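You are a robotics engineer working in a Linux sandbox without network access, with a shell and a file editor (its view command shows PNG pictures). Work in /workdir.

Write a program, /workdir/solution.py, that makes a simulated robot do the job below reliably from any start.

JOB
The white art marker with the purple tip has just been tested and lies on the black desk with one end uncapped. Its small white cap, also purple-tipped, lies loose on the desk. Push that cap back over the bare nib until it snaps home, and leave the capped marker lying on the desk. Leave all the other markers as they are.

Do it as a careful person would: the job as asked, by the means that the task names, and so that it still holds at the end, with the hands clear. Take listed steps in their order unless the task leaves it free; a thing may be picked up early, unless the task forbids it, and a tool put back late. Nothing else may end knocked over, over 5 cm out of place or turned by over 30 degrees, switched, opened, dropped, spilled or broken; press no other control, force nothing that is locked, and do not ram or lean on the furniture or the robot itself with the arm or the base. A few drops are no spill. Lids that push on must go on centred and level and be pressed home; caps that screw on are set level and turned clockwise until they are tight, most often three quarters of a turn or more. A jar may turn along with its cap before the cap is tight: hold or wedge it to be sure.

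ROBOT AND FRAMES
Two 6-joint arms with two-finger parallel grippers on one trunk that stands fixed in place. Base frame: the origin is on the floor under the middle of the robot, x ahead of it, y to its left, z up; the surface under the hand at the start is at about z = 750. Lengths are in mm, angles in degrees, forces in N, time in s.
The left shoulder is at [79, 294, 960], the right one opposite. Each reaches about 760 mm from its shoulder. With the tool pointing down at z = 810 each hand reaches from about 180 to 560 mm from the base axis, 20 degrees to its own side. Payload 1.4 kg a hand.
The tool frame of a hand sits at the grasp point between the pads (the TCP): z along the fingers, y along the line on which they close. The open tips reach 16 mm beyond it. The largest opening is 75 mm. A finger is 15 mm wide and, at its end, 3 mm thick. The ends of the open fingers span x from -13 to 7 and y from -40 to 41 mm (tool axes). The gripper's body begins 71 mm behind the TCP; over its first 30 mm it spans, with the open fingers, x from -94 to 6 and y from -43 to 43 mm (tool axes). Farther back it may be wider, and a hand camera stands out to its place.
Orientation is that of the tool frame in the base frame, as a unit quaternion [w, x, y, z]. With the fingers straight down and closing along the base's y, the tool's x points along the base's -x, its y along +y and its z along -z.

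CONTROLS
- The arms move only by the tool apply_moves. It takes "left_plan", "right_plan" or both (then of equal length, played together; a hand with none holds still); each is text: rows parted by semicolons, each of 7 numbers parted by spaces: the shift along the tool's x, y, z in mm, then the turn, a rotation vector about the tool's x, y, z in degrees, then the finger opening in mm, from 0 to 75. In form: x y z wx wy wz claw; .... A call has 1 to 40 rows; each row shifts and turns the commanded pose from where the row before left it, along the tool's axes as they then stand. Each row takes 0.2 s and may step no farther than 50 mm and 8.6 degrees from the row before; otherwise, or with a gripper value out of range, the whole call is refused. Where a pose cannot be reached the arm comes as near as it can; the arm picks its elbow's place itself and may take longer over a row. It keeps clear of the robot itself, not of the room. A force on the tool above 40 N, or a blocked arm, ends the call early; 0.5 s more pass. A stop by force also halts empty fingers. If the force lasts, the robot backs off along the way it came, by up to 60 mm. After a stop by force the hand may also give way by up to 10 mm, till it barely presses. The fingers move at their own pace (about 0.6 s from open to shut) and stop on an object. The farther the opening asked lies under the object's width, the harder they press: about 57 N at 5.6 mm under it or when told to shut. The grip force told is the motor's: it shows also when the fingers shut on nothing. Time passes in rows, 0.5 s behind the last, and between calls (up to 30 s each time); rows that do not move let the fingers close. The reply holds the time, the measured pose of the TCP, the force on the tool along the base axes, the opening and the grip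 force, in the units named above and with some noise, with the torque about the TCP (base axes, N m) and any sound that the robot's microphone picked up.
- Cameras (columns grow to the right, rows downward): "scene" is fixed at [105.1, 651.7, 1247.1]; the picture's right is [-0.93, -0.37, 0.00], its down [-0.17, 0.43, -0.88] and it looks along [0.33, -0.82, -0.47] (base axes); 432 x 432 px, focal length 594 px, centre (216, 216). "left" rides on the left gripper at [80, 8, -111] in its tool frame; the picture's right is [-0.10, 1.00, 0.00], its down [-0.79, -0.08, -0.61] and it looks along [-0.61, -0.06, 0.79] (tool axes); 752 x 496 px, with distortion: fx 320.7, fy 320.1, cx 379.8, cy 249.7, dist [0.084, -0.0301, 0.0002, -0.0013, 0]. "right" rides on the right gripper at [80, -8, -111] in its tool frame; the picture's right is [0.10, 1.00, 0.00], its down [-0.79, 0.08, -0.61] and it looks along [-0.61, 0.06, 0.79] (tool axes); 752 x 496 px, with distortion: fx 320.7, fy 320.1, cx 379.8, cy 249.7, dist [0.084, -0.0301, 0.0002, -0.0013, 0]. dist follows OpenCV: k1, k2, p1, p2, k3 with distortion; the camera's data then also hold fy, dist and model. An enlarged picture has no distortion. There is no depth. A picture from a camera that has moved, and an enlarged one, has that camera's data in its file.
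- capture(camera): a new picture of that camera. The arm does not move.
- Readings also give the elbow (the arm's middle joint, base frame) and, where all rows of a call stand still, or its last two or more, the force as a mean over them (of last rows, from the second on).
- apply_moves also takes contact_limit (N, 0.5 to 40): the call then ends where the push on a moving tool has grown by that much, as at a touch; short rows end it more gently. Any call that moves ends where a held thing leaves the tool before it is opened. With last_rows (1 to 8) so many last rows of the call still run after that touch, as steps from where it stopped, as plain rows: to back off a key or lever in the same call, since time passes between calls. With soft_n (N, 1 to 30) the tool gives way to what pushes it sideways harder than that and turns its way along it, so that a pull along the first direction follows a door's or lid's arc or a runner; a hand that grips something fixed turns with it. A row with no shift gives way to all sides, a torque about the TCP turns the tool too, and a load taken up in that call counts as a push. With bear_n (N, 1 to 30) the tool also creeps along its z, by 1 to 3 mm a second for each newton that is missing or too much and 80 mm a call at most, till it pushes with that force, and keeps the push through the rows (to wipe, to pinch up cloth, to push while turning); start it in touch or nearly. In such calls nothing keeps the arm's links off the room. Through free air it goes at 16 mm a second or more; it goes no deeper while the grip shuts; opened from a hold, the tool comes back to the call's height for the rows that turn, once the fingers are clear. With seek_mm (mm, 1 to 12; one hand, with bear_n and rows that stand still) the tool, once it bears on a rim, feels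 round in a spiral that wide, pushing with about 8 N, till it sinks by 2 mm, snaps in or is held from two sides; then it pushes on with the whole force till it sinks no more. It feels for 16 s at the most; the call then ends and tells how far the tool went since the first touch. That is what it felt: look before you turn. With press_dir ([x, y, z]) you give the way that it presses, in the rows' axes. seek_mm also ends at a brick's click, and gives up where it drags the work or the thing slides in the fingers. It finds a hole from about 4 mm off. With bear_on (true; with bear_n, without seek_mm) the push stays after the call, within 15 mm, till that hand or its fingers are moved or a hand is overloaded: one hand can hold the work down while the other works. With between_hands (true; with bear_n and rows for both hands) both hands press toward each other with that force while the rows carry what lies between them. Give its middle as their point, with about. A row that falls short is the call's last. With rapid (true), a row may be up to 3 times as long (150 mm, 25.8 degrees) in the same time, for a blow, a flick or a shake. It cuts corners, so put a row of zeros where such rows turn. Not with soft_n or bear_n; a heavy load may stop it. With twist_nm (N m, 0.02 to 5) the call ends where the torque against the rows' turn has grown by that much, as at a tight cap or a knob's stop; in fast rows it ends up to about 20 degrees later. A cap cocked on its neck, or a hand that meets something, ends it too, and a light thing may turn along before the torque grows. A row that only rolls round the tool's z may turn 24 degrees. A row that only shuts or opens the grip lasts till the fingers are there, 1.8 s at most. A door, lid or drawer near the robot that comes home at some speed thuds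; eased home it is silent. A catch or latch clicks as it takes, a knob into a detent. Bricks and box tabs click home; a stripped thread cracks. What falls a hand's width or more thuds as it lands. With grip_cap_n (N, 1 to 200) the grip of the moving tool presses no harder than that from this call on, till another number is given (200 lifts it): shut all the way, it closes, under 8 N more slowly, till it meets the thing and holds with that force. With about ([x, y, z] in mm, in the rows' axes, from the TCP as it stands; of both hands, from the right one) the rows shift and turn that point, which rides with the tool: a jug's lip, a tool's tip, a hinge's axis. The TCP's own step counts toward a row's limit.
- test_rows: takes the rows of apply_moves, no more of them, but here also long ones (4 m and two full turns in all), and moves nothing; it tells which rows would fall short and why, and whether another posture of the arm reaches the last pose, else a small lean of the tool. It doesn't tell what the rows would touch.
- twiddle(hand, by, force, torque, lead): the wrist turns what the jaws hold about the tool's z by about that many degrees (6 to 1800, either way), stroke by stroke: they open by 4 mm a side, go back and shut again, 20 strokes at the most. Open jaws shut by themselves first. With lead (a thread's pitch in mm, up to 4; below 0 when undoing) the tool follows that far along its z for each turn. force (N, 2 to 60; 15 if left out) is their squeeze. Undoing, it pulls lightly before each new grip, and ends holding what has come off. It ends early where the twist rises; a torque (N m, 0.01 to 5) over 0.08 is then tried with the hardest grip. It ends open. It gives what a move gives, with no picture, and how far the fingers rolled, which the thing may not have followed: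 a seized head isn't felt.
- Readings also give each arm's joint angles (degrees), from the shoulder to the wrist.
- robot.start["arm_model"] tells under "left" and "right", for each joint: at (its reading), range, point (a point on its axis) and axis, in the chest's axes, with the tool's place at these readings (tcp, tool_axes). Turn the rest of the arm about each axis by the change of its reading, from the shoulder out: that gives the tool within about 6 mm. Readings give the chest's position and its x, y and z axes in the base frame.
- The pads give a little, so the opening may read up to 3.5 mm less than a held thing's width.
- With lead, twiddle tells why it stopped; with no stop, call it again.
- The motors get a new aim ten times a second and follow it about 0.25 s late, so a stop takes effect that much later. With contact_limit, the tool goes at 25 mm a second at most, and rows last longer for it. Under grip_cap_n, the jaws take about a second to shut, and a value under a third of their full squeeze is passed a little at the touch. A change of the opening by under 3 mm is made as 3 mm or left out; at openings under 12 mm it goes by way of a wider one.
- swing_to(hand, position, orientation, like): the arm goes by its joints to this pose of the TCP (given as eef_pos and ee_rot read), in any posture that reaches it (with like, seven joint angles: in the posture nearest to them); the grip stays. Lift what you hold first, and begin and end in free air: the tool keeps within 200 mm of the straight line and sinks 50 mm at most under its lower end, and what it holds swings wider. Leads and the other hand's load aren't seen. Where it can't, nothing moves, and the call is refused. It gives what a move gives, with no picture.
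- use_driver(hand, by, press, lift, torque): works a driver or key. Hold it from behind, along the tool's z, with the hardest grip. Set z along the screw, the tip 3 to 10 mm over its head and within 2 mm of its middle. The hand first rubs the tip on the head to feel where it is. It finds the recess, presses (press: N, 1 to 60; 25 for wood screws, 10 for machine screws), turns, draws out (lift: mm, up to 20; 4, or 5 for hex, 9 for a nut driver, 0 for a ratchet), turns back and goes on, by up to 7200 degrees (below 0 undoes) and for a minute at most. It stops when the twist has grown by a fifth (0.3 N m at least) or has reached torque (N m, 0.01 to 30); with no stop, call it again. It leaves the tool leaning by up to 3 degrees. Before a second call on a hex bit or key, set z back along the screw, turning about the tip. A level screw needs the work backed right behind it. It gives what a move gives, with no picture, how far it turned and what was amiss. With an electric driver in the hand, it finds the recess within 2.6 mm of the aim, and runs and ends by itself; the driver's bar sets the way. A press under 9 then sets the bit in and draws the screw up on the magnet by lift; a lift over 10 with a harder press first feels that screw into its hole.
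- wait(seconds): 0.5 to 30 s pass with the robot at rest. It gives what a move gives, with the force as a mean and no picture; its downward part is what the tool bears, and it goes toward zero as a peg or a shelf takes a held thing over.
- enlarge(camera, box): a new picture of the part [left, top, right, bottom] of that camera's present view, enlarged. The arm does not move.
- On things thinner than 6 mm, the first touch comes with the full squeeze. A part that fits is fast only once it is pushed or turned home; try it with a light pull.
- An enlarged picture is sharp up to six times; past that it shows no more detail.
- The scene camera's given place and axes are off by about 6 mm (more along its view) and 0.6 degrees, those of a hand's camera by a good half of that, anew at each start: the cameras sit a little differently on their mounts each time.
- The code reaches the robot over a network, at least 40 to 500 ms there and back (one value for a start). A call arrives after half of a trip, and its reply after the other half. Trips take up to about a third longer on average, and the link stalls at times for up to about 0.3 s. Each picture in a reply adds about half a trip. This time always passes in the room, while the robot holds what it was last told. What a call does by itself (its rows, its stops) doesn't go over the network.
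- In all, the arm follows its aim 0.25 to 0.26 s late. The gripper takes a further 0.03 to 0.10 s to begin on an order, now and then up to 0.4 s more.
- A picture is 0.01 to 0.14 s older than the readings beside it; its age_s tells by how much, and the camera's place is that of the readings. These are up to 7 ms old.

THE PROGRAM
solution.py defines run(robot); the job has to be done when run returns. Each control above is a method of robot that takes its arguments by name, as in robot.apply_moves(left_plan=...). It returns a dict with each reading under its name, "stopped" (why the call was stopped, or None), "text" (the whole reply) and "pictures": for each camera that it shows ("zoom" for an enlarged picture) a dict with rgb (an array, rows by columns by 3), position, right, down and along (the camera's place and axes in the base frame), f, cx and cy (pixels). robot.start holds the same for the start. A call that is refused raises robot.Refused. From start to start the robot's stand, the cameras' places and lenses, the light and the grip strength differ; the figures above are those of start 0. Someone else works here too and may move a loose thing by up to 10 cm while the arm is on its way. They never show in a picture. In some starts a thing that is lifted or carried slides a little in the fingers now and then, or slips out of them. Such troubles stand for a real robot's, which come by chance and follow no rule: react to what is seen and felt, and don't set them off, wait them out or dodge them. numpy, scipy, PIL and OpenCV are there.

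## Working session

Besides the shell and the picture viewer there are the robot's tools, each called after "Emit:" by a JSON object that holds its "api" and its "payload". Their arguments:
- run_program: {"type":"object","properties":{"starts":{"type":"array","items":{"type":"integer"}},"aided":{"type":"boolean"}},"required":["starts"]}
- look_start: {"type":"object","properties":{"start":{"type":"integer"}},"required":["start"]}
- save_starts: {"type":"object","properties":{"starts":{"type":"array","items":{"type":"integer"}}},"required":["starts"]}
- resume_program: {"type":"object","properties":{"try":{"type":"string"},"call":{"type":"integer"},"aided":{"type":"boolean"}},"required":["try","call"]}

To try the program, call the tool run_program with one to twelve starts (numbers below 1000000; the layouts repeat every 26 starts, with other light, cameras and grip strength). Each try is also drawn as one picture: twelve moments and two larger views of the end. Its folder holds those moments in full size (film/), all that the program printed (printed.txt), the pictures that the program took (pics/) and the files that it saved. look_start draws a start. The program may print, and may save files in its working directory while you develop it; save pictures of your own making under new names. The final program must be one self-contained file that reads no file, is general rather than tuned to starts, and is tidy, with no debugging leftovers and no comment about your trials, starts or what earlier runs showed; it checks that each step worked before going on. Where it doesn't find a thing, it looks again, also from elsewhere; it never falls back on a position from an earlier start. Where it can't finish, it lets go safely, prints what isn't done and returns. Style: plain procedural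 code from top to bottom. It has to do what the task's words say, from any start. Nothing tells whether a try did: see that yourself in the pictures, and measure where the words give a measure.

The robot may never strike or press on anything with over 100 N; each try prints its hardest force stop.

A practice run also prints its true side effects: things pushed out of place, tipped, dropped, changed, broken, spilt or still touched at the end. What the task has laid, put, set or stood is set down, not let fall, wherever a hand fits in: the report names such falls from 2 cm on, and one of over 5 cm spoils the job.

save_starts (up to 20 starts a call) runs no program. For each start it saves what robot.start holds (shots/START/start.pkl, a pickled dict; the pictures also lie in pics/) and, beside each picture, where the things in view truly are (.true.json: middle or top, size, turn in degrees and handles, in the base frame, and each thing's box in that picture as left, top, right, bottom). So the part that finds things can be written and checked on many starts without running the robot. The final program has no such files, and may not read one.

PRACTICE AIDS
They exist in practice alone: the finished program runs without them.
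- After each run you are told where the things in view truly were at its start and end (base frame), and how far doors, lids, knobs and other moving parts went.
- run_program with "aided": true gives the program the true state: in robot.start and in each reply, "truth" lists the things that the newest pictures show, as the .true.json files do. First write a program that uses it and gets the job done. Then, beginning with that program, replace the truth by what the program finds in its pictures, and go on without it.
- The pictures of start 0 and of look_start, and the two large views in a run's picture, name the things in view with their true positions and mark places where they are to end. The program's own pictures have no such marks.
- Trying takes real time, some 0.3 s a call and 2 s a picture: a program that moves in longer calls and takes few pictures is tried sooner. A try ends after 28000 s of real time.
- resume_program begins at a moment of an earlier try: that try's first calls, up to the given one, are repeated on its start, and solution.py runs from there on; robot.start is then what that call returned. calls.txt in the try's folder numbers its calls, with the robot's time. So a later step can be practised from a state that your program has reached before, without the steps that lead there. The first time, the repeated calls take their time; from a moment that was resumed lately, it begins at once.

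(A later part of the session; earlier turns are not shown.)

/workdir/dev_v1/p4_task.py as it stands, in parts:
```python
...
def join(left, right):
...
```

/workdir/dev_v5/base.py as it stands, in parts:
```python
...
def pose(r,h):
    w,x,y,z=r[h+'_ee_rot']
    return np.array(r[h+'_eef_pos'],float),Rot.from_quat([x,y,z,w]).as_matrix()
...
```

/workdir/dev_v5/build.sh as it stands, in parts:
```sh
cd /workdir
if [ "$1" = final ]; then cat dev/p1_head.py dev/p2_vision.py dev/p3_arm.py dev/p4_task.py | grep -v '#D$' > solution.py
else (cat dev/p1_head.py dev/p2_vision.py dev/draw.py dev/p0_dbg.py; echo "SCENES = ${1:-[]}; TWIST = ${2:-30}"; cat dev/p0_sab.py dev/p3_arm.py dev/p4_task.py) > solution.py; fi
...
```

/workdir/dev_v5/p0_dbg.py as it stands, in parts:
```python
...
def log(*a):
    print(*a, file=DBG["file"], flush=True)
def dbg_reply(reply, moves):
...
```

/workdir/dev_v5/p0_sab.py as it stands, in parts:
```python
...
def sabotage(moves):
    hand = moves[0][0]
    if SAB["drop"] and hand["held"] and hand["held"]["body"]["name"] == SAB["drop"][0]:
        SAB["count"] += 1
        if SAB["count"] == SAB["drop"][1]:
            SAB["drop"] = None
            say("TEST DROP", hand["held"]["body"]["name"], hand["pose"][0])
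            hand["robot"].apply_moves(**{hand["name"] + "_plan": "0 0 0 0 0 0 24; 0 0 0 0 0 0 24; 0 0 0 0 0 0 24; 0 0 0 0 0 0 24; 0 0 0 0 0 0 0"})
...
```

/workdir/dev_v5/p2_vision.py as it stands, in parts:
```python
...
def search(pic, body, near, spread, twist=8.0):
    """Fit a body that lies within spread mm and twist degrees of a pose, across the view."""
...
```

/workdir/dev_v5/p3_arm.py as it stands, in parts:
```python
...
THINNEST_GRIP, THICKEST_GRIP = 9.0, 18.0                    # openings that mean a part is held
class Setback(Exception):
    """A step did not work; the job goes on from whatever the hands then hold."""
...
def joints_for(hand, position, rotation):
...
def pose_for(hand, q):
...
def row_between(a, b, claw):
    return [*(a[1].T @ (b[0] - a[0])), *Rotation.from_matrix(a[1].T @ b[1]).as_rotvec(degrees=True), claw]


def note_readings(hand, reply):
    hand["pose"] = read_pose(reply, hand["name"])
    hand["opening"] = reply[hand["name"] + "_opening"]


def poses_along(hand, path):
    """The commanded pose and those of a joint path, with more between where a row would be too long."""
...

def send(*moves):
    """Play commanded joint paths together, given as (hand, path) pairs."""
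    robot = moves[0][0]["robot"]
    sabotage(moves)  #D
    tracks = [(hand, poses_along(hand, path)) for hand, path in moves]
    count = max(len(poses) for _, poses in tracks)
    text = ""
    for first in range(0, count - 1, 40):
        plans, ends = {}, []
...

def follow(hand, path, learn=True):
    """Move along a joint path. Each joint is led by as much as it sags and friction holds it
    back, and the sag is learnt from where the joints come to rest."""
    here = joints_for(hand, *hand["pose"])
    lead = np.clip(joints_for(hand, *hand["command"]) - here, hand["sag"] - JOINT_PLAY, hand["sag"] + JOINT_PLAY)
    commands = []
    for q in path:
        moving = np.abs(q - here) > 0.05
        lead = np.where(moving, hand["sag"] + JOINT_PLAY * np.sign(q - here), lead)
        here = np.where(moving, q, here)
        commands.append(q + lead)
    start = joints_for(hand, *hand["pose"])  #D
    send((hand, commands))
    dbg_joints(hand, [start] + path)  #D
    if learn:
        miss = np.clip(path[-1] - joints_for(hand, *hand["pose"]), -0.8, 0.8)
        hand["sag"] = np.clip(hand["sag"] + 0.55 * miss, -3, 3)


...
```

```bash
cd /workdir; grep -v "^      J" runs/016_start47/log.txt | awk '/^t=42|SAY TEST cap/ {p=1} p' | grep -v "truth" | cut -c1-200 | awk '/t=33[0-9]/ {exit} {print}' | head -190
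```

```text
t=42.3 right rows 5 at [373.5 -32.7 813.5] cmd-off [3.48 2.45 7.89] op 13.5/55 F [0.5, 0.6, -3.8]
   pic 8 inhand [('cap', '0.77', [376.9, -28.1, 787.5], [0.08, 0.08, -0.99])]
SAY TEST cap to [403.7   45.47 787.31] (array([0.95, 0.3 , 0.  ]), array([0., 0., 1.]))
t=51.9 right rows 53 at [389.8  16.7 848.2] cmd-off [  4.67  24.09 -53.5 ] op 13.5/55 F [2.0, 0.7, 3.5]
t=53.1 right rows 53 at [393.4  15.3 826.5] cmd-off [  1.07  25.49 -31.8 ] op 13.5/55 F [-0.7, -0.6, -0.3]
   !! None ["right hand out of reach, approached as far as the arm can: row 3 (row 3: the arm would meet the robot's body; short by 3.0 mm and 0.0 degrees)"]
   pic 9 inhand [('cap', '0.79', [418.0, 19.8, 819.4], [0.98, 0.1, -0.15])]
SETBACK the cap has swung in the fingers
t=56.3 left rows 4 at [351.5 309.  900.3] cmd-off [0.41 1.04 0.6 ] op 75.0/0 F [5.2, 0.0, 0.5]
t=56.3 right rows 4 at [393.9  21.3 867.5] cmd-off [  1.94  -6.42 -39.12] op 13.5/55 F [0.0, -0.5, -4.2]
t=65.1 right rows 42 at [ 365.1 -303.5  878.7] cmd-off [-11.16  -9.65 -68.25] op 13.5/55 F [-5.8, 0.5, -0.4]
t=66.1 right rows 42 at [ 365.5 -305.7  878.8] cmd-off [-11.56  -7.45 -68.35] op 13.5/56 F [-5.4, 0.4, -1.1]
t=69.0 left rows 11 at [335.2 129.6 925.4] cmd-off [ 0.25 -0.66 -1.34] op 75.0/0 F [-1.6, 2.2, -1.3]
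   pic 10 survey [('marker', '0.79', [465.4, 79.9, 760.5], [1.0, -0.0, -0.06])]
   pic 11 close [('marker', '0.86', [466.0, 79.6, 760.2], [1.0, 0.0, -0.06])]
   grip left marker (0, -1, 90.0, 83.5, None)
t=71.7 left rows 8 at [383.1  80.4 830.3] cmd-off [-2.47  0.2  -6.34] op 38.1/0 F [-1.7, 1.5, 1.2]
   pic 12 close [('marker', '0.77', [465.7, 76.3, 757.0], [1.0, 0.01, -0.05])]
   grasp miss 27 [ 1.65 -5.06 59.42 -0.    0.34 -0.41  0.  ]
t=74.1 left rows 5 at [381.6  74.6 798.7] cmd-off [-3.16  0.1  -6.52] op 38.1/0 F [1.1, 0.9, 1.4]
   pic 13 close [('marker', '0.80', [465.5, 76.3, 757.0], [1.0, 0.01, -0.02])]
   grasp miss 0 [ 0.1   0.53 30.2  -0.12  0.11 -0.73  0.  ]
t=75.8 left rows 4 at [381.4  75.2 768.2] cmd-off [-1.94  2.17 -5.84] op 38.1/0 F [-2.0, 1.4, 1.8]
   pic 14 close [('marker', '0.78', [466.0, 77.6, 757.2], [1.0, 0.02, -0.01])]
   grasp miss 0 [-0.6   0.87  1.04  0.   -0.11  0.08  0.  ]
t=77.5 left rows 3 at [381.7  75.7 767.7] cmd-off [-2.24  1.67 -5.34] op 13.5/55 F [-0.5, -0.2, 1.3]
   held left [-84.31   0.    10.33] [-1. -0.  0.] lean -89.8
t=79.1 left rows 5 at [381.1  76.3 795.8] cmd-off [ 3.82 -2.25  8.1 ] op 13.5/55 F [0.2, -0.8, -2.8]
   pic 15 inhand [('marker', '0.75', [465.6, 78.0, 784.5], [1.0, 0.02, -0.01])]
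t=81.3 right rows 6 at [ 360.3 -305.3  871.3] cmd-off [-11.43  -9.34 -67.34] op 13.5/55 F [3.7, 1.3, 0.7]
   aside (True, True, 0, 68.5, (array([360., 200., 757.]), array([-0.32, -0.95,  0.  ]), array([0., 0., 1.])))
t=89.4 left rows 37 at [363.6 211.9 793.6] cmd-off [-1.42  1.73 -2.69] op 13.5/55 F [-1.5, 0.2, 1.9]
   pic 16 inhand [('marker', '0.70', [336.9, 131.6, 783.1], [-0.32, -0.95, 0.0])]
t=90.9 left rows 3 at [364.5 212.  778.9] cmd-off [-2.12  1.34 -2.62] op 13.5/55 F [0.4, 0.0, 1.6]
   down -12 lag -0.3 step 14.7
t=91.7 left rows 1 at [363.9 211.5 775.9] cmd-off [-2.62  0.56 -4.07] op 13.5/55 F [1.3, 1.8, 1.7]
   down -8 lag 0.7 step 3.0
t=92.5 left rows 1 at [364.4 212.7 771.7] cmd-off [-2.61  1.32 -3.87] op 13.5/55 F [1.0, -1.7, 1.5]
   down -4 lag 0.5 step 4.2
t=93.4 left rows 1 at [363.9 211.9 768.5] cmd-off [-2.31  0.02 -4.64] op 13.5/55 F [-0.5, -0.1, 2.4]
   down 0 lag 1.3 step 3.2
t=94.2 left rows 1 at [364.7 211.9 768.1] cmd-off [-3.43  0.49 -8.2 ] op 13.5/55 F [-1.9, 1.7, 5.2]
   down 4 lag 4.9 step 0.4
t=95.0 left rows 1 at [364.7 212.9 768.3] cmd-off [-2.29 -0.16 -3.61] op 13.5/54 F [-1.3, 0.4, 1.7]
t=96.4 left rows 3 at [364.7 212.4 768.2] cmd-off [-2.29  0.34 -3.51] op 38.4/0 F [-0.2, -0.7, 1.2]
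t=98.3 left rows 6 at [365.5 212.6 819.3] cmd-off [ 3.46 -1.18  5.73] op 38.4/0 F [0.3, -0.3, -2.0]
t=100.1 right rows 5 at [ 359.6 -308.9  872.3] cmd-off [-12.23  -8.58 -70.4 ] op 13.5/54 F [0.5, 0.6, 1.4]
   grip left marker (0, 1, 90.0, 47.0, None)
t=108.8 left rows 53 at [355.5 182.7 850.1] cmd-off [ -4.85  -6.03 -31.98] op 38.4/0 F [3.9, -1.6, -1.7]
t=112.0 left rows 53 at [352.6 176.8 821.1] cmd-off [-1.95 -0.13 -2.98] op 38.4/0 F [0.0, 0.2, 1.4]
   pic 17 close [('marker', '0.86', [339.1, 130.3, 763.5], [-0.31, -0.95, 0.03])]
   grasp miss 27 [ 2.17 -1.84 49.7   0.21  0.29 -0.23  0.  ]
t=114.0 left rows 3 at [353.5 173.8 798.1] cmd-off [-2.72 -0.72 -2.8 ] op 38.4/0 F [-0.5, 0.2, 2.3]
   pic 18 close [('marker', '0.91', [338.3, 129.9, 761.4], [-0.31, -0.95, 0.03])]
   grasp miss 0 [-0.14  0.45 28.65  0.39 -0.14 -0.04  0.  ]
t=115.7 left rows 4 at [352.5 174.5 769.6] cmd-off [-2.13  0.44 -3.43] op 38.4/0 F [0.1, 0.6, 1.6]
   pic 19 close [('marker', '0.87', [338.3, 130.7, 759.1], [-0.31, -0.95, 0.01])]
   grasp miss 0 [-0.44 -0.2   1.69  0.03  0.16 -0.19  0.  ]
t=117.3 left rows 3 at [351.9 175.  768.8] cmd-off [-1.53 -0.06 -2.63] op 13.2/55 F [-0.6, 0.5, 1.0]
   held left [46.38 -0.    9.52] [ 1.   -0.   -0.02] lean 91.1
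t=119.0 left rows 5 at [352.1 174.5 799.9] cmd-off [ 3.98 -1.14  5.85] op 13.2/55 F [0.1, 0.6, -3.0]
   pic 20 inhand [('marker', '0.78', [337.5, 131.7, 790.5], [-0.32, -0.95, 0.02])]
t=122.0 left rows 11 at [386.2 187.5 821.7] cmd-off [ 0.77 -0.43 -0.37] op 13.2/55 F [-3.6, -0.7, 1.4]
   pic 21 inhand [('marker', '0.77', [389.5, 141.7, 831.5], [0.15, -0.9, 0.41])]
t=123.0 left rows 1 at [386.  186.2 821.8] cmd-off [-0.03 -2.18 -0.27] op 13.2/55 F [-7.4, -0.3, 1.1]
t=130.7 right rows 34 at [392.4  39.4 921.1] cmd-off [  1.6   -9.52 -41.69] op 13.5/55 F [-4.6, -2.2, 1.0]
   pic 22 inhand [('cap', '0.81', [388.9, 62.0, 907.3], [-0.21, 0.86, -0.46])]
t=132.3 right rows 4 at [380.7  75.4 898.3] cmd-off [  2.51  -9.7  -46.89] op 13.5/55 F [1.8, -0.7, 1.7]
   pic 23 joint [('cap', '0.83', [377.1, 97.8, 884.3], [-0.21, 0.86, -0.46]), ('marker', '0.88', [384.7, 147.7, 845.3], [0.12, -0.92, 0.38])]
JOINT gap 59.73 lat [-14.68   4.81  16.17] tilt [4.25 2.74 5.25] skew [-5.39  8.   13.85]
t=136.6 right rows 12 at [383.7 101.4 881.5] cmd-off [  4.85  -9.03 -43.73] op 13.5/55 F [-3.6, -3.4, 2.3]
t=138.2 right rows 5 at [382.4 101.1 878.8] cmd-off [  4.22  -9.78 -46.49] op 13.5/54 F [1.2, -0.4, 2.8]
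   pic 24 joint [('cap', '0.88', [379.0, 123.8, 865.2], [-0.19, 0.88, -0.43]), ('marker', '0.89', [382.3, 145.8, 846.6], [0.12, -0.92, 0.38])]
JOINT gap 26.85 lat [-6.53  2.63  8.39] tilt [3.45 2.01 3.75] skew [-7.61  6.08 15.18]
t=140.1 right rows 5 at [377.2 102.4 870.8] cmd-off [  4.12  -7.55 -46.15] op 13.5/55 F [0.9, -0.8, 2.2]
t=141.5 right rows 4 at [374.5 102.  866.7] cmd-off [  4.25  -7.69 -44.14] op 13.5/55 F [0.3, -0.7, 2.4]
   pic 25 joint [('cap', '0.86', [371.3, 124.3, 852.9], [-0.19, 0.88, -0.44]), ('marker', '0.89', [381.4, 145.8, 847.0], [0.12, -0.92, 0.38])]
   pic 26 joint [('marker', '0.87', [390.2, 139.7, 832.1], [0.16, -0.89, 0.42]), ('cap', '1.00', [379.8, 118.7, 839.2], [-0.22, 0.89, -0.39])]
JOINT gap 20.80 lat [-13.47  -2.24  -1.14] tilt [5.13 1.67 2.42] skew [-7.93  6.01 14.44]
t=144.1 right rows 6 at [371.9 109.8 863.9] cmd-off [  5.31  -7.85 -44.45] op 13.5/54 F [1.3, -0.7, 1.3]
t=145.5 right rows 4 at [372.  110.5 863.7] cmd-off [  5.48  -8.48 -44.58] op 13.5/56 F [2.8, 1.3, 2.0]
   pic 27 joint [('cap', '0.81', [369.2, 132.0, 848.0], [-0.16, 0.86, -0.48]), ('marker', '0.76', [381.3, 146.6, 847.6], [0.12, -0.92, 0.38])]
   pic 28 joint [('marker', '0.80', [390.1, 139.6, 831.9], [0.16, -0.9, 0.42]), ('cap', '1.00', [377.5, 125.5, 834.9], [-0.18, 0.9, -0.4])]
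JOINT gap 12.56 lat [-14.75  -3.07  -2.62] tilt [3.33 2.06 3.87] skew [-7.65  7.23 15.06]
t=147.6 right rows 4 at [372.6 111.2 864.7] cmd-off [  4.93  -7.33 -44.34] op 13.5/55 F [2.8, 1.2, 1.5]
t=149.0 right rows 4 at [373.1 111.1 862.2] cmd-off [  6.    -7.65 -43.02] op 13.5/55 F [3.1, 1.8, 0.9]
   pic 29 joint [('cap', '0.78', [369.9, 132.2, 846.4], [-0.16, 0.86, -0.49]), ('marker', '0.75', [380.4, 146.0, 850.1], [0.09, -0.9, 0.43])]
   pic 30 joint [('marker', '0.86', [390.2, 139.6, 831.9], [0.16, -0.89, 0.42]), ('cap', '1.00', [378.0, 125.6, 833.0], [-0.17, 0.9, -0.41])]
JOINT gap 12.30 lat [-14.02  -3.23  -3.69] tilt [2.88 2.44 4.48] skew [-7.12  7.13 13.6 ]
t=151.1 right rows 4 at [374.6 110.8 862.5] cmd-off [  6.78  -8.9  -43.33] op 13.5/55 F [-0.8, 0.5, 1.2]
t=152.5 right rows 4 at [371.6 110.7 859.9] cmd-off [  6.51  -6.2  -40.53] op 13.5/55 F [-0.6, -0.6, 1.6]
   pic 31 joint [('cap', '0.75', [367.6, 132.1, 844.4], [-0.17, 0.85, -0.49]), ('marker', '0.73', [382.1, 146.4, 848.7], [0.11, -0.9, 0.41])]
   pic 32 joint [('marker', '0.82', [390.2, 139.5, 831.8], [0.16, -0.89, 0.42]), ('cap', '1.00', [374.9, 125.9, 831.7], [-0.18, 0.9, -0.4])]
JOINT gap 10.85 lat [-17.05  -4.32  -4.84] tilt [3.33 2.41 4.38] skew [-6.38  6.41 13.14]
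t=154.8 right rows 5 at [373.5 110.6 861. ] cmd-off [  9.39  -9.03 -42.52] op 13.5/55 F [-3.1, -0.7, 3.0]
t=156.3 right rows 4 at [373.1 110.9 859.4] cmd-off [ 10.14  -9.37 -40.64] op 13.5/55 F [2.7, 2.1, 1.3]
   pic 33 joint [('cap', '0.79', [369.0, 131.7, 843.3], [-0.18, 0.85, -0.49]), ('marker', '0.74', [384.0, 145.4, 847.6], [0.12, -0.91, 0.41])]
   pic 34 joint [('marker', '0.85', [390.2, 139.6, 831.8], [0.16, -0.89, 0.42]), ('cap', '1.00', [374.4, 126.2, 831.1], [-0.2, 0.9, -0.4])]
JOINT gap 10.38 lat [-17.19  -4.22  -4.42] tilt [4.15 2.01 3.28] skew [-5.37  5.92 12.4 ]
t=158.5 right rows 5 at [373.1 109.  858.6] cmd-off [ 13.71  -8.22 -41.81] op 13.5/55 F [0.4, 0.0, 0.9]
t=160.2 right rows 5 at [371.9 110.6 860.3] cmd-off [ 10.4   -6.68 -42.07] op 13.5/55 F [1.4, 1.6, 1.2]
   pic 35 joint [('cap', '0.80', [366.4, 130.5, 843.8], [-0.21, 0.83, -0.51]), ('marker', '0.73', [383.0, 146.4, 848.1], [0.12, -0.9, 0.42])]
   pic 36 joint [('marker', '0.86', [390.4, 139.6, 831.8], [0.16, -0.89, 0.42]), ('cap', '0.94', [372.7, 124.4, 831.8], [-0.21, 0.9, -0.39])]
JOINT gap 12.46 lat [-19.02  -4.35  -3.92] tilt [5.29 2.53 3.94] skew [-5.74  7.04 11.29]
SETBACK the right hand cannot bring the cap into line
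t=163.7 left rows 4 at [386.4 184.8 821.9] cmd-off [ 0.64 -0.22  1.35] op 13.2/55 F [0.8, 0.0, -0.2]
t=163.7 right rows 4 at [362.9 103.1 868.8] cmd-off [  8.79  -7.11 -43.57] op 13.5/55 F [-1.7, -0.1, 0.8]
t=166.5 right rows 10 at [370.9  39.6 912.2] cmd-off [  3.63 -11.78 -34.36] op 13.5/55 F [-1.5, -0.5, -2.6]
t=168.7 left rows 8 at [351.3 309.7 805.4] cmd-off [-1.83  1.74 -1.2 ] op 13.2/55 F [-3.1, -1.4, 1.0]
   aside (True, True, 0, 124.5, (array([360., -50., 757.]), array([-0., -0., -1.]), array([-0.77, -0.64,  0.  ])))
t=176.4 right rows 34 at [345.8 -64.2 831.9] cmd-off [  1.64  -4.23 -51.7 ] op 13.5/55 F [3.0, 1.6, 0.3]
   pic 37 inhand [('cap', '0.77', [344.3, -64.6, 805.0], [-0.11, -0.09, -0.99])]
t=178.8 right rows 8 at [344.1 -64.  819.2] cmd-off [  1.48  -2.25 -51.73] op 13.5/55 F [2.4, 1.4, -0.2]
   down -12 lag 22.5 step 12.7
t=180.8 right rows 7 at [343.3 -66.3 813.6] cmd-off [  3.1   -1.53 -50.02] op 13.5/56 F [5.4, 4.4, -1.3]
   down -8 lag 20.9 step 5.6
t=182.9 right rows 7 at [343.  -66.5 809.3] cmd-off [  3.12  -1.54 -49.58] op 13.5/54 F [1.9, 1.6, 0.0]
   down -4 lag 20.6 step 4.3
t=184.9 right rows 7 at [341.8 -65.7 807.1] cmd-off [  2.96  -1.21 -51.2 ] op 13.5/55 F [0.3, 0.3, -0.2]
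   down 0 lag 22.4 step 2.2
t=186.9 right rows 7 at [342.8 -66.8 804.5] cmd-off [  2.78  -1.68 -52.49] op 13.5/55 F [1.8, 1.8, 0.3]
   down 4 lag 23.8 step 2.6
t=189.0 right rows 7 at [341.1 -67.  799.8] cmd-off [  3.12  -0.33 -51.6 ] op 13.5/55 F [5.4, 4.0, -0.7]
   down 8 lag 23.1 step 4.7
t=191.0 right rows 7 at [342.8 -66.  799.5] cmd-off [  2.25  -2.9  -55.19] op 13.5/55 F [-1.3, -0.7, 1.8]
   down 12 lag 26.8 step 0.3
t=191.8 right rows 1 at [328.3 -77.4 824.7] cmd-off [  3.45  -3.47 -53.8 ] op 13.5/55 F [-5.2, -5.6, 0.3]
t=193.3 right rows 3 at [328.8 -78.3 824.7] cmd-off [  2.95  -2.57 -53.8 ] op 37.5/0 F [-2.4, -2.8, -1.2]
t=195.1 right rows 6 at [326.5 -78.2 904.5] cmd-off [ -3.05  -7.91 -51.13] op 37.5/0 F [0.9, 0.0, -0.4]
t=197.7 right rows 14 at [365.1 -29.5 943.1] cmd-off [  0.29  -8.19 -45.35] op 74.7/0 F [-7.6, -4.2, -3.6]
   !! None ['right hand out of reach, approached as far as the arm can: row 10 (row 10: joint 4 at its end (1 is at the shoulder); short by 3.0 mm and 1.0 degrees)']
   pic 38 survey []
   pic 39 cap [('cap', '0.55', [314.0, -89.8, 756.9], [-0.09, 0.1, 0.99])]
t=201.2 right rows 10 at [367.5 -28.7 944.6] cmd-off [ 89.54  -2.38 -38.73] op 74.7/0 F [-7.0, -5.2, -3.3]
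   !! None ['right hand out of reach, approached as far as the arm can: row 1 (row 1: joint 4 at its end (1 is at the shoulder); short by 13.0 mm and 4.0 degrees)']
   pic 40 survey []
   pic 41 cap [('cap', '0.55', [312.0, -86.9, 782.1], [-0.08, 0.1, 0.99])]
t=204.8 right rows 11 at [367.3 -28.2 944.4] cmd-off [-29.76  20.78 -34.77] op 74.7/0 F [-5.7, -3.6, -2.8]
   !! None ['right hand out of reach, approached as far as the arm can: row 1 (row 1: joint 4 at its end (1 is at the shoulder); short by 17.0 mm and 5.0 degrees)']
   pic 42 survey []
   pic 43 cap [('cap', '0.57', [313.4, -88.6, 751.4], [0.08, -0.1, -0.99])]
t=211.9 right rows 11 at [292.    4.1 946.2] cmd-off [-33.22 -18.26 -33.38] op 74.7/0 F [3.5, 2.0, 1.5]
   pic 44 survey []
   pic 45 cap [('cap', '0.92', [316.3, -81.5, 751.1], [0.83, 0.53, -0.19])]
   grip right cap (0, -1, 90.0, 15.5, None)
t=216.7 right rows 21 at [325.6   3.8 963.8] cmd-off [ -26.99 -104.09 -160.84] op 37.5/0 F [-3.8, -1.8, -1.6]
   !! None ['right hand out of reach, approached as far as the arm can: row 7 (row 7: joint 4 at its end (1 is at the shoulder); short by 7.0 mm and 5.0 degrees)']
   pic 46 close [('cap', '0.84', [317.7, -80.9, 758.4], [0.82, 0.54, -0.19])]
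   grasp miss 27 [-63.26 -60.3  196.91  -2.67  -4.22 -84.31   0.  ]
t=217.8 right rows 26 at [329.4   3.1 964.6] cmd-off [ -26.62 -105.82 -179.65] op 37.5/0 F [-2.0, -1.8, -1.6]
   !! None ['right hand out of reach, approached as far as the arm can: row 1 (row 1: joint 4 at its end (1 is at the shoulder); short by 8.0 mm and 3.0 degrees)']
   pic 47 close [('cap', '0.87', [317.6, -80.2, 759.2], [0.82, 0.54, -0.19])]
   grasp miss 8 [-63.02 -60.15 196.9   -2.56  -4.21 -87.02   0.  ]
t=218.9 right rows 27 at [333.2   2.1 964.8] cmd-off [ -28.71 -105.23 -195.34] op 37.5/0 F [2.9, 2.3, 1.2]
   !! None ['right hand out of reach, approached as far as the arm can: row 1 (row 1: joint 4 at its end (1 is at the shoulder); short by 8.0 mm and 3.0 degrees)']
t=219.9 right rows 27 at [330.9   0.4 963. ] cmd-off [ -26.41 -103.53 -193.54] op 37.5/0 F [5.0, 4.3, 2.2]
   pic 48 close [('cap', '0.90', [318.2, -80.4, 759.8], [0.82, 0.55, -0.19])]
   grasp miss 0 [-63.68 -55.6  194.79  -2.78  -4.83 -89.21   0.  ]
t=221.0 right rows 27 at [335.8  -1.  964.2] cmd-off [ -29.66 -106.61 -204.15] op 37.5/0 F [-5.6, -3.5, -4.7]
   !! None ['right hand out of reach, approached as far as the arm can: row 1 (row 1: joint 4 at its end (1 is at the shoulder); short by 5.0 mm and 2.0 degrees)']
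t=222.0 right rows 27 at [335.4   0.1 965.1] cmd-off [ -29.26 -107.71 -205.05] op 37.5/0 F [6.6, 5.8, 1.7]
   pic 49 close [('cap', '0.95', [318.4, -79.8, 760.3], [0.81, 0.57, -0.15])]
   grasp miss 0 [-63.52 -57.36 196.84  -2.5   -4.43 -93.25   0.  ]
t=223.1 right rows 29 at [339.1  -1.7 965.9] cmd-off [ -32.68 -105.68 -205.94] op 37.5/0 F [0.2, 0.9, -2.5]
   !! None ['right hand out of reach, approached as far as the arm can: row 1 (row 1: joint 4 at its end (1 is at the shoulder); short by 5.0 mm and 2.0 degrees)']
t=224.7 right rows 29 at [328.3  -6.1 956.8] cmd-off [ -21.88 -101.28 -196.84] op 37.5/0 F [2.4, 1.6, 0.0]
   pic 50 close [('cap', '0.97', [317.9, -78.9, 760.3], [0.81, 0.58, -0.12])]
   grasp miss 0 [-58.45 -47.67 189.5   -3.32  -5.5  -90.84   0.  ]
t=226.1 right rows 28 at [347.3  -2.4 973.4] cmd-off [ -41.21 -104.35 -213.95] op 37.5/0 F [-0.8, 0.5, -0.7]
   !! None ['right hand out of reach, approached as far as the arm can: row 3 (row 3: joint 4 at its end (1 is at the shoulder); short by 14.0 mm and 6.0 degrees)']
t=227.4 right rows 28 at [343.2  -3.8 970.3] cmd-off [ -37.11 -102.95 -210.85] op 37.5/0 F [3.4, 2.5, 2.2]
   pic 51 close [('cap', '0.98', [319.2, -80.4, 759.9], [0.8, 0.59, -0.11])]
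t=229.0 right rows 3 at [343.1  -4.2 969.9] cmd-off [ -37.01 -102.55 -210.45] op 0.0/42 F [2.1, 1.7, 0.5]
SETBACK the fingers missed the cap
t=231.9 left rows 4 at [351.3 310.6 804.9] cmd-off [-0.1   0.23  1.2 ] op 13.2/55 F [0.9, -0.2, -0.5]
t=231.9 right rows 4 at [351.9  -5.5 973. ] cmd-off [  6.13 -13.34 -13.63] op 0.0/42 F [-0.9, -0.2, -2.8]
   !! None ['right hand out of reach, approached as far as the arm can: row 3 (row 3: joint 4 at its end (1 is at the shoulder); short by 12.0 mm and 5.0 degrees)']
t=237.0 right rows 22 at [358.9 -40.  932.7] cmd-off [ 13.2   -6.31 -24.31] op 75.0/0 F [0.7, -0.2, 0.0]
   pic 52 survey []
   pic 53 cap [('cap', '0.95', [319.5, -85.3, 752.8], [0.79, 0.6, -0.16])]
   grip right cap (0, -1, 90.0, 15.5, None)
t=243.7 right rows 16 at [290.6 -98.3 830.8] cmd-off [ 18.43 -10.73 -25.56] op 37.8/0 F [0.3, -0.1, 1.7]
   pic 54 close [('cap', '0.98', [310.9, -87.2, 760.4], [0.77, 0.64, -0.05])]
   grasp miss 27 [-8.05 -3.75 60.02  0.27 -0.75 -7.76  0.  ]
t=245.7 right rows 5 at [ 284.6 -103.5  807.7] cmd-off [ 18.98 -10.64 -24.77] op 37.8/0 F [-1.7, -1.0, 1.5]
   pic 55 close [('cap', '1.00', [309.9, -88.0, 760.2], [0.77, 0.64, -0.02])]
   grasp miss 8 [-14.35  -2.88  37.53  -0.16  -0.91  -5.16   0.  ]
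t=247.5 right rows 5 at [ 285.9 -102.8  788.7] cmd-off [ 22.38  -8.8  -24.17] op 37.8/0 F [-2.6, -0.7, 2.4]
   pic 56 close [('cap', '1.00', [309.9, -89.3, 759.6], [0.77, 0.64, -0.01])]
   grasp miss 0 [-11.73  -3.92  19.27  -0.09  -0.76  -4.53   0.  ]
```

```bash
cd /workdir; python3 - <<'EOF'
import glob,re,numpy as np
np.set_printoptions(precision=1,suppress=True,linewidth=200)
M=[];P=[]
for f in sorted(glob.glob('runs/01[1345]_*/log.txt')):
    L=open(f).read().split('\n')
    for i,l in enumerate(L):
        if l.startswith('      J'):
            v=[np.array(x.split(),float) for x in re.findall(r'\[([^\]]*)\]',l)]
            j=i-1
            while not L[j].startswith('t='): j-=1
            off=np.array(re.search(r'cmd-off \[([^\]]*)\]',L[j])[1].split(),float)
            nxt=L[i+1][:30]
            M.append((np.abs(v[1]).max(),np.linalg.norm(off),f[5:-8],L[j][:22],nxt))
M.sort(reverse=True)
print(len(M))
for m in M[:15]: print(m)
M.sort(key=lambda m:-m[1])
for m in M[:15]: print(m)
EOF
grep -l "out of reach" runs/01*/log.txt; grep -h "!!" runs/01*/log.txt | sed 's/[0-9.]\+/N/g' | sort | uniq -c | sort -rn | cut -c1-300
```

```text
2180
(np.float64(3.83), np.float64(30.487380996077707), '015_start36', 't=141.7 right rows 10 ', "   pic 37 inhand [('capped mar")
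(np.float64(2.3), np.float64(12.680291794749834), '011_start19', 't=169.6 left rows 2 at', '   down 8 lag 9.6 step 0.6')
(np.float64(2.27), np.float64(11.10304913075683), '014_start26', 't=211.8 right rows 3 a', '   down -8 lag 10.2 step 0.5')
(np.float64(2.21), np.float64(12.2556517574546), '011_start22', 't=160.8 left rows 2 at', '   down 8 lag 6.7 step 0.3')
(np.float64(1.84), np.float64(9.080027532997903), '011_start23', 't=181.5 left rows 1 at', "   pic 51 close [('capped mark")
(np.float64(1.83), np.float64(7.354216477640565), '011_start23', 't=72.2 left rows 1 at ', "   pic 13 close [('marker', '0")
(np.float64(1.73), np.float64(12.95682831560255), '011_start15', 't=140.5 left rows 2 at', '   down 4 lag 7.2 step 0.6')
(np.float64(1.66), np.float64(11.033263343181835), '014_start26', 't=210.6 right rows 3 a', '   down -12 lag 6.7 step 9.1')
(np.float64(1.64), np.float64(11.665654718017331), '015_start36', 't=535.9 left rows 2 at', '   down 4 lag 7.0 step 0.2')
(np.float64(1.63), np.float64(11.903491084551625), '014_start30', 't=269.4 left rows 2 at', '   down 4 lag 7.1 step 0.7')
(np.float64(1.62), np.float64(13.06133607254633), '014_start26', 't=174.3 left rows 2 at', '   down 0 lag 6.5 step 0.2')
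(np.float64(1.61), np.float64(10.30194156457898), '015_start36', 't=52.8 left rows 2 at ', '   down 4 lag 7.2 step 0.1')
(np.float64(1.61), np.float64(6.8580828224803465), '011_start23', 't=182.7 left rows 1 at', "   pic 52 close [('capped mark")
(np.float64(1.52), np.float64(9.805717719779619), '014_start33', 't=51.3 left rows 2 at ', '   down 8 lag 6.2 step 0.9')
(np.float64(1.51), np.float64(11.018661443206247), '011_start20', 't=150.6 left rows 2 at', '   down 0 lag 6.6 step 0.5')
(np.float64(3.83), np.float64(30.487380996077707), '015_start36', 't=141.7 right rows 10 ', "   pic 37 inhand [('capped mar")
(np.float64(0.54), np.float64(15.815147802028282), '014_start27', 't=154.3 right rows 5 a', "   pic 34 inhand [('cap', '0.7")
(np.float64(0.35), np.float64(15.774111702406573), '014_start29', 't=148.3 right rows 1 a', "   pic 29 close [('cap', '0.76")
(np.float64(1.35), np.float64(14.661275524319159), '013_start1001', 't=179.6 left rows 2 at', '   down 0 lag 6.5 step 0.4')
(np.float64(1.33), np.float64(14.431929877878426), '011_start16', 't=228.5 left rows 2 at', '   down 0 lag 7.4 step 0.5')
(np.float64(1.1), np.float64(13.87488738693039), '014_start29', 't=153.0 right rows 5 a', '   held right [-9.15 -0.03 20.')
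(np.float64(1.24), np.float64(13.71094818019527), '013_start640007', 't=173.2 left rows 2 at', '   down 4 lag 7.5 step 0.2')
(np.float64(0.34), np.float64(13.526218983884595), '013_start20502', 't=123.7 right rows 1 a', "   pic 25 joint [('cap', '0.85")
(np.float64(0.93), np.float64(13.354871770256727), '011_start15', 't=174.6 left rows 2 at', '   down 4 lag 6.5 step 0.6')
(np.float64(1.62), np.float64(13.06133607254633), '014_start26', 't=174.3 left rows 2 at', '   down 0 lag 6.5 step 0.2')
(np.float64(1.73), np.float64(12.95682831560255), '011_start15', 't=140.5 left rows 2 at', '   down 4 lag 7.2 step 0.6')
(np.float64(0.97), np.float64(12.921640762689544), '014_start29', 't=149.5 right rows 1 a', "   pic 30 close [('cap', '0.75")
(np.float64(0.9), np.float64(12.784897340221391), '015_start39', 't=243.1 left rows 2 at', '   down 0 lag 5.3 step 0.5')
(np.float64(2.3), np.float64(12.680291794749834), '011_start19', 't=169.6 left rows 2 at', '   down 8 lag 9.6 step 0.6')
(np.float64(0.41), np.float64(12.557025921769853), '014_start30', 't=139.5 right rows 5 a', "   pic 30 inhand [('cap', '0.8")
runs/016_start47/log.txt
     69    !! None ['stops so far: N, the hardest at N N']
     65    !! None ['stops so far: N']
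     43    !! None ['heard: snap']
     10    !! None ['right hand out of reach, approached as far as the arm can: row N (row N: joint N at its end (N is at the shoulder); short by N mm and N degrees)']
      1    !! stopped in row N (right hand): the force on the tool passed its limit at N N (the readings are from after the stop); the commanded pose is now the measured one ['stops so far: N, the hardest at N N', 'stopped in row N (right hand): the force on the tool passed its limit at N N (the rea
      1    !! stopped in row N (right hand): the arm was blocked; the commanded pose is now the measured one ['stops so far: N', 'stopped in row N (right hand): the arm was blocked; the commanded pose is now the measured one']
      1    !! None ['heard: snap', 'stops so far: N, the hardest at N N']
      1    !! None ['heard: snap', 'stops so far: N']
      1    !! None ["right hand out of reach, approached as far as the arm can: row N (row N: the arm would meet the robot's body; short by N mm and N degrees)"]
```

```bash
cd /workdir; python3 - <<'EOF'
p='dev/p3_arm.py'; s=open(p).read()
old=s[s.index('def send(*moves):'):s.index('def follow(hand, path')]
new='''def check_arrival(hand, reply):
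    """Where a hand has come to rest short of its aim, take the command anew from its pose."""
    resting = joints_for(hand, *hand["pose"]) + hand["sag"]
    if "out of reach" in reply["text"] or np.abs(joints_for(hand, *hand["command"]) - resting).max() > 4:
        hand["command"] = pose_for(hand, resting)
        raise Setback("the %s hand did not get where it was sent" % hand["name"])


def send(*moves, free=False):
    """Play commanded joint paths together, given as (hand, path) pairs. A free move must arrive."""
    robot = moves[0][0]["robot"]
    sabotage(moves)  #D
    tracks = [(hand, poses_along(hand, path)) for hand, path in moves]
    count = max(len(poses) for _, poses in tracks)
    text = ""
    for first in range(0, count - 1, 40):
        plans, ends = {}, []
        for hand, poses in tracks:
            poses = (poses + poses[-1:] * (count - len(poses)))[first:first + 41]
            rows = [row_between(a, b, hand["claw"]) for a, b in zip(poses, poses[1:])]
            plans[hand["name"] + "_plan"] = "; ".join(" ".join("%.4f" % v for v in row) for row in rows)
            ends.append(poses[-1])
        try:
            reply = robot.apply_moves(**plans)
        except robot.Refused as refusal:
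            raise Setback("a move was refused: %s" % refusal)
        for (hand, _), end in zip(tracks, ends):
            note_readings(hand, reply)
            hand["command"] = hand["pose"] if reply["stopped"] else end
        dbg_reply(reply, moves)  #D
        if reply["stopped"]:
            raise Setback("a move was stopped: %s" % reply["stopped"])
        for hand, _ in tracks:
            if free:
                check_arrival(hand, reply)
            if hand["held"] and hand["opening"] < THINNEST_GRIP:
                raise Setback("the %s has left the fingers" % hand["held"]["body"]["name"])
        text += reply["text"]
    return text


'''
s=s.replace(old,new).replace("    send((hand, commands))\n","    send((hand, commands), free=True)\n"); open(p,'w').write(s)
EOF
python3 - <<'EOF'
# how far the hand is from its aim at the end of the first 40 rows of long moves
import glob,re
for f in sorted(glob.glob('/workdir/runs/01[456]_*/log.txt')):
    for l in open(f):
        m=re.match(r't=\S+ \w+ rows (\d+)',l)
        if m and int(m[1])>40: print(f[14:-8],l[:95])
EOF
```

```text
014_start26 t=62.7 left rows 53 at [356.1 184.1 850.3] cmd-off [ -5.35  -6.16 -34.13] op 38.4/0 F [4.1, -2.
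014_start26 t=65.9 left rows 53 at [351.7 179.  820.7] cmd-off [-0.95 -1.06 -4.53] op 38.4/0 F [0.5, 0.5, 1
014_start26 t=269.6 right rows 48 at [397.6 -17.7 884.8] cmd-off [ 2.19 26.2   3.94] op 13.4/57 F [-0.9, -1
014_start26 t=271.8 right rows 48 at [398.5   6.4 889.6] cmd-off [ 1.29  2.1  -0.86] op 13.4/56 F [-0.5, -0
014_start26 t=323.3 left rows 52 at [360.5 204.5 850.7] cmd-off [ -2.     3.05 -34.85] op 38.4/0 F [1.5, -0
014_start26 t=326.4 left rows 52 at [358.7 208.1 816.8] cmd-off [-0.2  -0.55 -0.95] op 38.4/0 F [-0.4, 0.7,
014_start27 t=66.2 left rows 53 at [357.  183.5 851.2] cmd-off [ -6.9   -5.87 -32.46] op 38.3/0 F [5.8, -0.
014_start27 t=69.5 left rows 53 at [352.7 177.7 822.2] cmd-off [-2.6  -0.07 -3.46] op 38.3/0 F [1.3, 0.5, 1
014_start27 t=181.0 right rows 44 at [359.6 -32.1 921.9] cmd-off [-1.22  1.62  8.21] op 75.1/0 F [1.6, -0.3
014_start27 t=182.4 right rows 44 at [359.1 -31.  925.3] cmd-off [-0.72  0.52  4.81] op 75.1/0 F [3.9, 3.0,
014_start27 t=304.0 left rows 52 at [362.2 200.3 849.8] cmd-off [ -3.2    4.67 -34.42] op 38.3/0 F [0.7, -0
014_start27 t=307.0 left rows 52 at [362.  203.8 820.4] cmd-off [-3.    1.17 -5.02] op 38.3/0 F [-0.2, -0.5
014_start29 t=67.0 left rows 53 at [355.9 181.9 850.6] cmd-off [ -5.64  -5.2  -33.32] op 38.5/0 F [4.3, -1.
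014_start29 t=70.2 left rows 53 at [352.4 175.3 821.7] cmd-off [-2.14  1.4  -4.42] op 38.5/0 F [0.1, 0.4, 2
014_start29 t=162.0 right rows 43 at [364.9 -51.8 805.5] cmd-off [ -4.59  -2.79 -10.31] op 13.3/54 F [-0.1,
014_start29 t=163.2 right rows 43 at [363.4 -53.8 799.2] cmd-off [-3.09 -0.79 -4.01] op 13.3/54 F [3.0, 2.0
014_start29 t=183.4 right rows 44 at [356.5 -32.1 921. ] cmd-off [0.96 2.06 7.67] op 75.1/0 F [-5.4, -5.2, 
014_start29 t=184.9 right rows 44 at [358.7 -31.  923.8] cmd-off [-1.24  0.96  4.87] op 75.1/0 F [2.9, 1.5,
014_start29 t=307.5 left rows 53 at [361.9 200.4 852.5] cmd-off [ -1.35   7.23 -34.64] op 38.5/0 F [1.2, -0
014_start29 t=310.8 left rows 53 at [361.8 206.1 820.4] cmd-off [-1.25  1.53 -2.54] op 38.5/0 F [-1.4, 0.1,
014_start30 t=63.8 left rows 54 at [358.3 181.7 850.2] cmd-off [ -7.63  -5.28 -36.78] op 38.5/0 F [6.4, -1.
014_start30 t=67.1 left rows 54 at [353.5 176.5 815.9] cmd-off [-2.83 -0.08 -2.48] op 38.5/0 F [0.9, 0.4, 2
014_start30 t=148.2 right rows 42 at [366.9 -55.1 801.3] cmd-off [-4.07 -2.35 -8.04] op 13.7/51 F [-0.9, 0.
014_start30 t=149.2 right rows 42 at [365.  -57.1 796.8] cmd-off [-2.17 -0.35 -3.54] op 13.7/51 F [-1.1, -0
014_start30 t=167.0 right rows 43 at [359.7 -28.9 925.4] cmd-off [-3.01 -0.7   4.18] op 74.5/0 F [-1.6, -2.
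014_start30 t=168.1 right rows 43 at [357.6 -30.3 925.5] cmd-off [-0.91  0.7   4.08] op 74.5/0 F [1.1, 0.1,
014_start30 t=282.0 left rows 52 at [361.7 202.3 849.9] cmd-off [ -3.47   4.17 -35.57] op 38.5/0 F [2.6, -1
014_start30 t=284.9 left rows 52 at [360.6 206.1 816.3] cmd-off [-2.37  0.37 -1.97] op 38.5/0 F [-2.3, 0.7,
014_start32 t=63.3 left rows 53 at [354.2 183.4 851. ] cmd-off [ -3.61  -6.11 -33.03] op 38.3/0 F [4.4, -2.
014_start32 t=66.4 left rows 53 at [353.2 177.9 821.6] cmd-off [-2.61 -0.61 -3.63] op 38.3/0 F [0.6, 0.0, 1
014_start32 t=249.0 left rows 52 at [362.2 205.9 850.1] cmd-off [ -0.39   3.51 -34.72] op 38.3/0 F [3.5, -1
014_start32 t=252.0 left rows 52 at [362.1 208.8 817.6] cmd-off [-0.29  0.61 -2.22] op 38.3/0 F [0.0, -0.4,
014_start33 t=64.2 left rows 53 at [354.6 180.4 850.5] cmd-off [ -5.78  -6.01 -33.95] op 38.4/0 F [3.1, -0.
014_start33 t=67.4 left rows 53 at [351.1 175.  819.7] cmd-off [-2.28 -0.61 -3.15] op 38.4/0 F [-0.4, 0.0, 
014_start33 t=278.7 left rows 53 at [361.5 202.6 851. ] cmd-off [ -1.36   5.15 -31.3 ] op 38.4/0 F [5.6, -1
014_start33 t=281.9 left rows 53 at [362.2 207.4 822.8] cmd-off [-2.06  0.35 -3.1 ] op 38.4/0 F [3.2, -2.0,
015_start34 t=209.5 left rows 53 at [360.1 200.6 851.2] cmd-off [ -0.27   7.72 -33.87] op 38.1/0 F [3.9, -1
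015_start34 t=213.0 left rows 53 at [361.3 207.2 821.2] cmd-off [-1.47  1.12 -3.87] op 38.1/0 F [-0.8, -0.7
015_start35 t=69.7 left rows 53 at [355.  183.6 850.6] cmd-off [ -5.55  -6.55 -33.85] op 38.4/0 F [6.4, -2.
015_start35 t=73.0 left rows 53 at [351.5 177.8 820.8] cmd-off [-2.05 -0.75 -4.05] op 38.4/0 F [0.8, 0.5, 1
015_start35 t=177.8 left rows 53 at [359.9 200.7 850.9] cmd-off [ -1.23   7.21 -31.81] op 38.3/0 F [6.0, -1
015_start35 t=181.2 left rows 53 at [359.9 207.4 823.1] cmd-off [-1.23  0.51 -4.01] op 38.3/0 F [-0.4, -1.3
015_start36 t=65.6 left rows 54 at [356.7 181.2 851. ] cmd-off [ -6.54  -5.87 -37.94] op 38.2/0 F [4.7, -1.
015_start36 t=69.0 left rows 54 at [350.5 176.9 815.5] cmd-off [-0.34 -1.57 -2.44] op 38.2/0 F [0.2, -0.2, 
015_start36 t=528.5 left rows 48 at [352.7 186.4 803.9] cmd-off [ -2.98  -9.82 -14.97] op 13.3/60 F [2.9, 0
015_start36 t=530.7 left rows 48 at [352.2 179.1 792.7] cmd-off [-2.48 -2.52 -3.77] op 13.3/60 F [0.8, 0.9,
015_start36 t=548.6 left rows 53 at [362.7 208.8 849.7] cmd-off [ -1.46   6.72 -32.16] op 38.2/0 F [2.7, -1
015_start36 t=551.8 left rows 53 at [363.7 213.9 821.1] cmd-off [-2.46  1.62 -3.56] op 38.2/0 F [-0.1, -0.5
015_start37 t=187.1 left rows 53 at [359.7 201.4 849.8] cmd-off [  0.05   6.17 -28.54] op 38.2/0 F [6.8, -1
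015_start37 t=190.5 left rows 53 at [360.2 206.9 823. ] cmd-off [-0.45  0.67 -1.74] op 38.2/0 F [0.2, -0.5,
015_start38 t=70.9 left rows 53 at [356.1 181.3 850.9] cmd-off [ -4.65  -5.16 -33.51] op 38.4/0 F [2.7, -0.
015_start38 t=74.3 left rows 53 at [353.3 176.2 821.7] cmd-off [-1.85 -0.06 -4.31] op 38.4/0 F [-1.0, 0.0, 
015_start39 t=71.1 left rows 53 at [355.4 182.5 850.6] cmd-off [ -5.76  -5.43 -32.17] op 38.4/0 F [3.1, -1.
015_start39 t=74.6 left rows 53 at [352.2 177.1 823.2] cmd-off [-2.56 -0.03 -4.77] op 38.4/0 F [0.3, 0.7, 2
015_start39 t=189.3 left rows 52 at [360.2 200.4 850.6] cmd-off [ -1.63   5.25 -35.85] op 38.4/0 F [4.3, -1
015_start39 t=192.5 left rows 52 at [361.5 205.1 819.6] cmd-off [-2.93  0.55 -4.85] op 38.4/0 F [-0.2, -0.9
016_start40 t=59.5 right rows 67 at [320.8  -1.7 814.1] cmd-off [ -6.45  26.84 -26.55] op 13.3/59 F [3.1, 1
016_start40 t=65.1 right rows 67 at [291.5  26.3 806.5] cmd-off [ 22.85  -1.16 -18.95] op 13.3/59 F [1.1, -
016_start40 t=77.5 right rows 50 at [ 340.5 -274.4  804. ] cmd-off [  9.82 -36.84   0.24] op 13.3/59 F [-4.
016_start40 t=80.3 right rows 50 at [ 347.5 -309.9  805. ] cmd-off [ 2.82 -1.34 -0.76] op 13.3/59 F [-2.6, 
016_start40 t=126.1 left rows 53 at [357.7 181.4 851. ] cmd-off [ -3.73  -5.98 -34.28] op 38.2/0 F [3.3, -1
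016_start40 t=129.5 left rows 53 at [356.8 175.7 823.2] cmd-off [-2.83 -0.28 -6.48] op 38.2/0 F [-0.6, 1.3,
016_start40 t=222.5 left rows 53 at [361.  202.5 849.9] cmd-off [ -1.24   4.86 -31.89] op 38.2/0 F [2.5, -0
016_start40 t=226.0 left rows 53 at [360.8 208.5 822.4] cmd-off [-1.04 -1.14 -4.39] op 38.2/0 F [-2.5, 0.0,
016_start41 t=107.6 left rows 53 at [356.5 183.2 851.6] cmd-off [ -6.88  -5.03 -36.22] op 38.5/0 F [3.8, -1
016_start41 t=110.8 left rows 53 at [352.2 178.4 818.6] cmd-off [-2.58 -0.23 -3.22] op 38.5/0 F [0.9, -0.1,
016_start41 t=205.0 left rows 53 at [361.  199.7 850.2] cmd-off [ -0.45   7.79 -32.52] op 38.2/0 F [0.9, 1.
016_start41 t=208.2 left rows 53 at [361.4 206.2 822.3] cmd-off [-0.85  1.29 -4.62] op 38.2/0 F [-1.1, 0.0,
016_start42 t=112.4 left rows 53 at [353.7 183.7 849.1] cmd-off [ -5.14  -5.73 -35.18] op 38.4/0 F [3.8, -1
016_start42 t=115.8 left rows 53 at [350.1 178.8 817.5] cmd-off [-1.54 -0.83 -3.58] op 38.4/0 F [0.8, 1.1, 
016_start42 t=245.5 left rows 53 at [362.6 201.9 849.7] cmd-off [ -1.12   6.04 -28.19] op 38.4/0 F [5.0, -1
016_start42 t=248.9 left rows 53 at [362.7 207.3 824.7] cmd-off [-1.22  0.64 -3.19] op 38.4/0 F [-0.7, -0.3
016_start43 t=109.1 left rows 53 at [357.2 183.  850.3] cmd-off [ -6.02  -7.3  -31.31] op 38.4/0 F [0.5, 0.
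016_start43 t=112.5 left rows 53 at [354.4 177.  821.4] cmd-off [-3.22 -1.3  -2.41] op 38.4/0 F [-1.2, 1.4,
016_start43 t=196.3 left rows 52 at [361.  202.1 850.1] cmd-off [ -2.89   3.14 -34.77] op 38.4/0 F [3.8, -0
016_start43 t=199.5 left rows 52 at [361.  205.3 819.1] cmd-off [-2.89 -0.06 -3.77] op 38.4/0 F [0.2, 0.3, 
016_start44 t=90.7 left rows 52 at [353.2 180.8 849.6] cmd-off [ -3.75  -6.13 -30.21] op 38.4/0 F [3.9, -1.
016_start44 t=93.7 left rows 52 at [351.2 176.  821. ] cmd-off [-1.75 -1.33 -1.61] op 38.4/0 F [-1.0, 0.9, 
016_start44 t=188.6 left rows 52 at [360.3 203.7 849.9] cmd-off [ -1.05   2.4  -32.01] op 38.4/0 F [3.5, -1
016_start44 t=191.6 left rows 52 at [360.5 206.9 820.6] cmd-off [-1.25 -0.8  -2.71] op 38.4/0 F [-1.1, 0.9,
016_start45 t=92.0 left rows 52 at [354.4 180.8 850. ] cmd-off [ -2.42  -3.   -32.93] op 38.4/0 F [2.6, -1.
016_start45 t=95.1 left rows 52 at [352.7 178.  819.5] cmd-off [-0.72 -0.2  -2.43] op 38.4/0 F [0.5, 0.2, 1
016_start45 t=187.6 left rows 53 at [358.3 201.8 851.2] cmd-off [  1.99   5.9  -31.  ] op 38.4/0 F [4.1, -0
016_start45 t=191.0 left rows 53 at [361.1 206.1 823.5] cmd-off [-0.81  1.6  -3.3 ] op 38.4/0 F [0.0, -0.7,
016_start46 t=93.9 left rows 53 at [356.3 183.  850. ] cmd-off [ -8.06  -6.85 -35.57] op 38.3/0 F [2.4, -1.
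016_start46 t=97.1 left rows 53 at [351.9 176.6 818.2] cmd-off [-3.66 -0.45 -3.77] op 38.3/0 F [0.5, 1.0, 0
016_start46 t=197.1 left rows 53 at [360.1 201.2 851.1] cmd-off [ -3.15   5.36 -32.95] op 38.3/0 F [3.1, -1
016_start46 t=200.3 left rows 53 at [360.2 207.2 823.4] cmd-off [-3.25 -0.64 -5.25] op 38.3/0 F [-0.1, 0.2,
016_start47 t=51.9 right rows 53 at [389.8  16.7 848.2] cmd-off [  4.67  24.09 -53.5 ] op 13.5/55 F [2.0, 0
016_start47 t=53.1 right rows 53 at [393.4  15.3 826.5] cmd-off [  1.07  25.49 -31.8 ] op 13.5/55 F [-0.7, 
016_start47 t=65.1 right rows 42 at [ 365.1 -303.5  878.7] cmd-off [-11.16  -9.65 -68.25] op 13.5/55 F [-5.
016_start47 t=66.1 right rows 42 at [ 365.5 -305.7  878.8] cmd-off [-11.56  -7.45 -68.35] op 13.5/56 F [-5.
016_start47 t=108.8 left rows 53 at [355.5 182.7 850.1] cmd-off [ -4.85  -6.03 -31.98] op 38.4/0 F [3.9, -1
016_start47 t=112.0 left rows 53 at [352.6 176.8 821.1] cmd-off [-1.95 -0.13 -2.98] op 38.4/0 F [0.0, 0.2, 
016_start47 t=484.4 left rows 53 at [361.7 205.1 851. ] cmd-off [  0.45   8.05 -32.1 ] op 38.4/0 F [3.8, -1
016_start47 t=487.6 left rows 53 at [362.5 211.8 822.4] cmd-off [-0.35  1.35 -3.5 ] op 38.4/0 F [0.6, -0.2,
```

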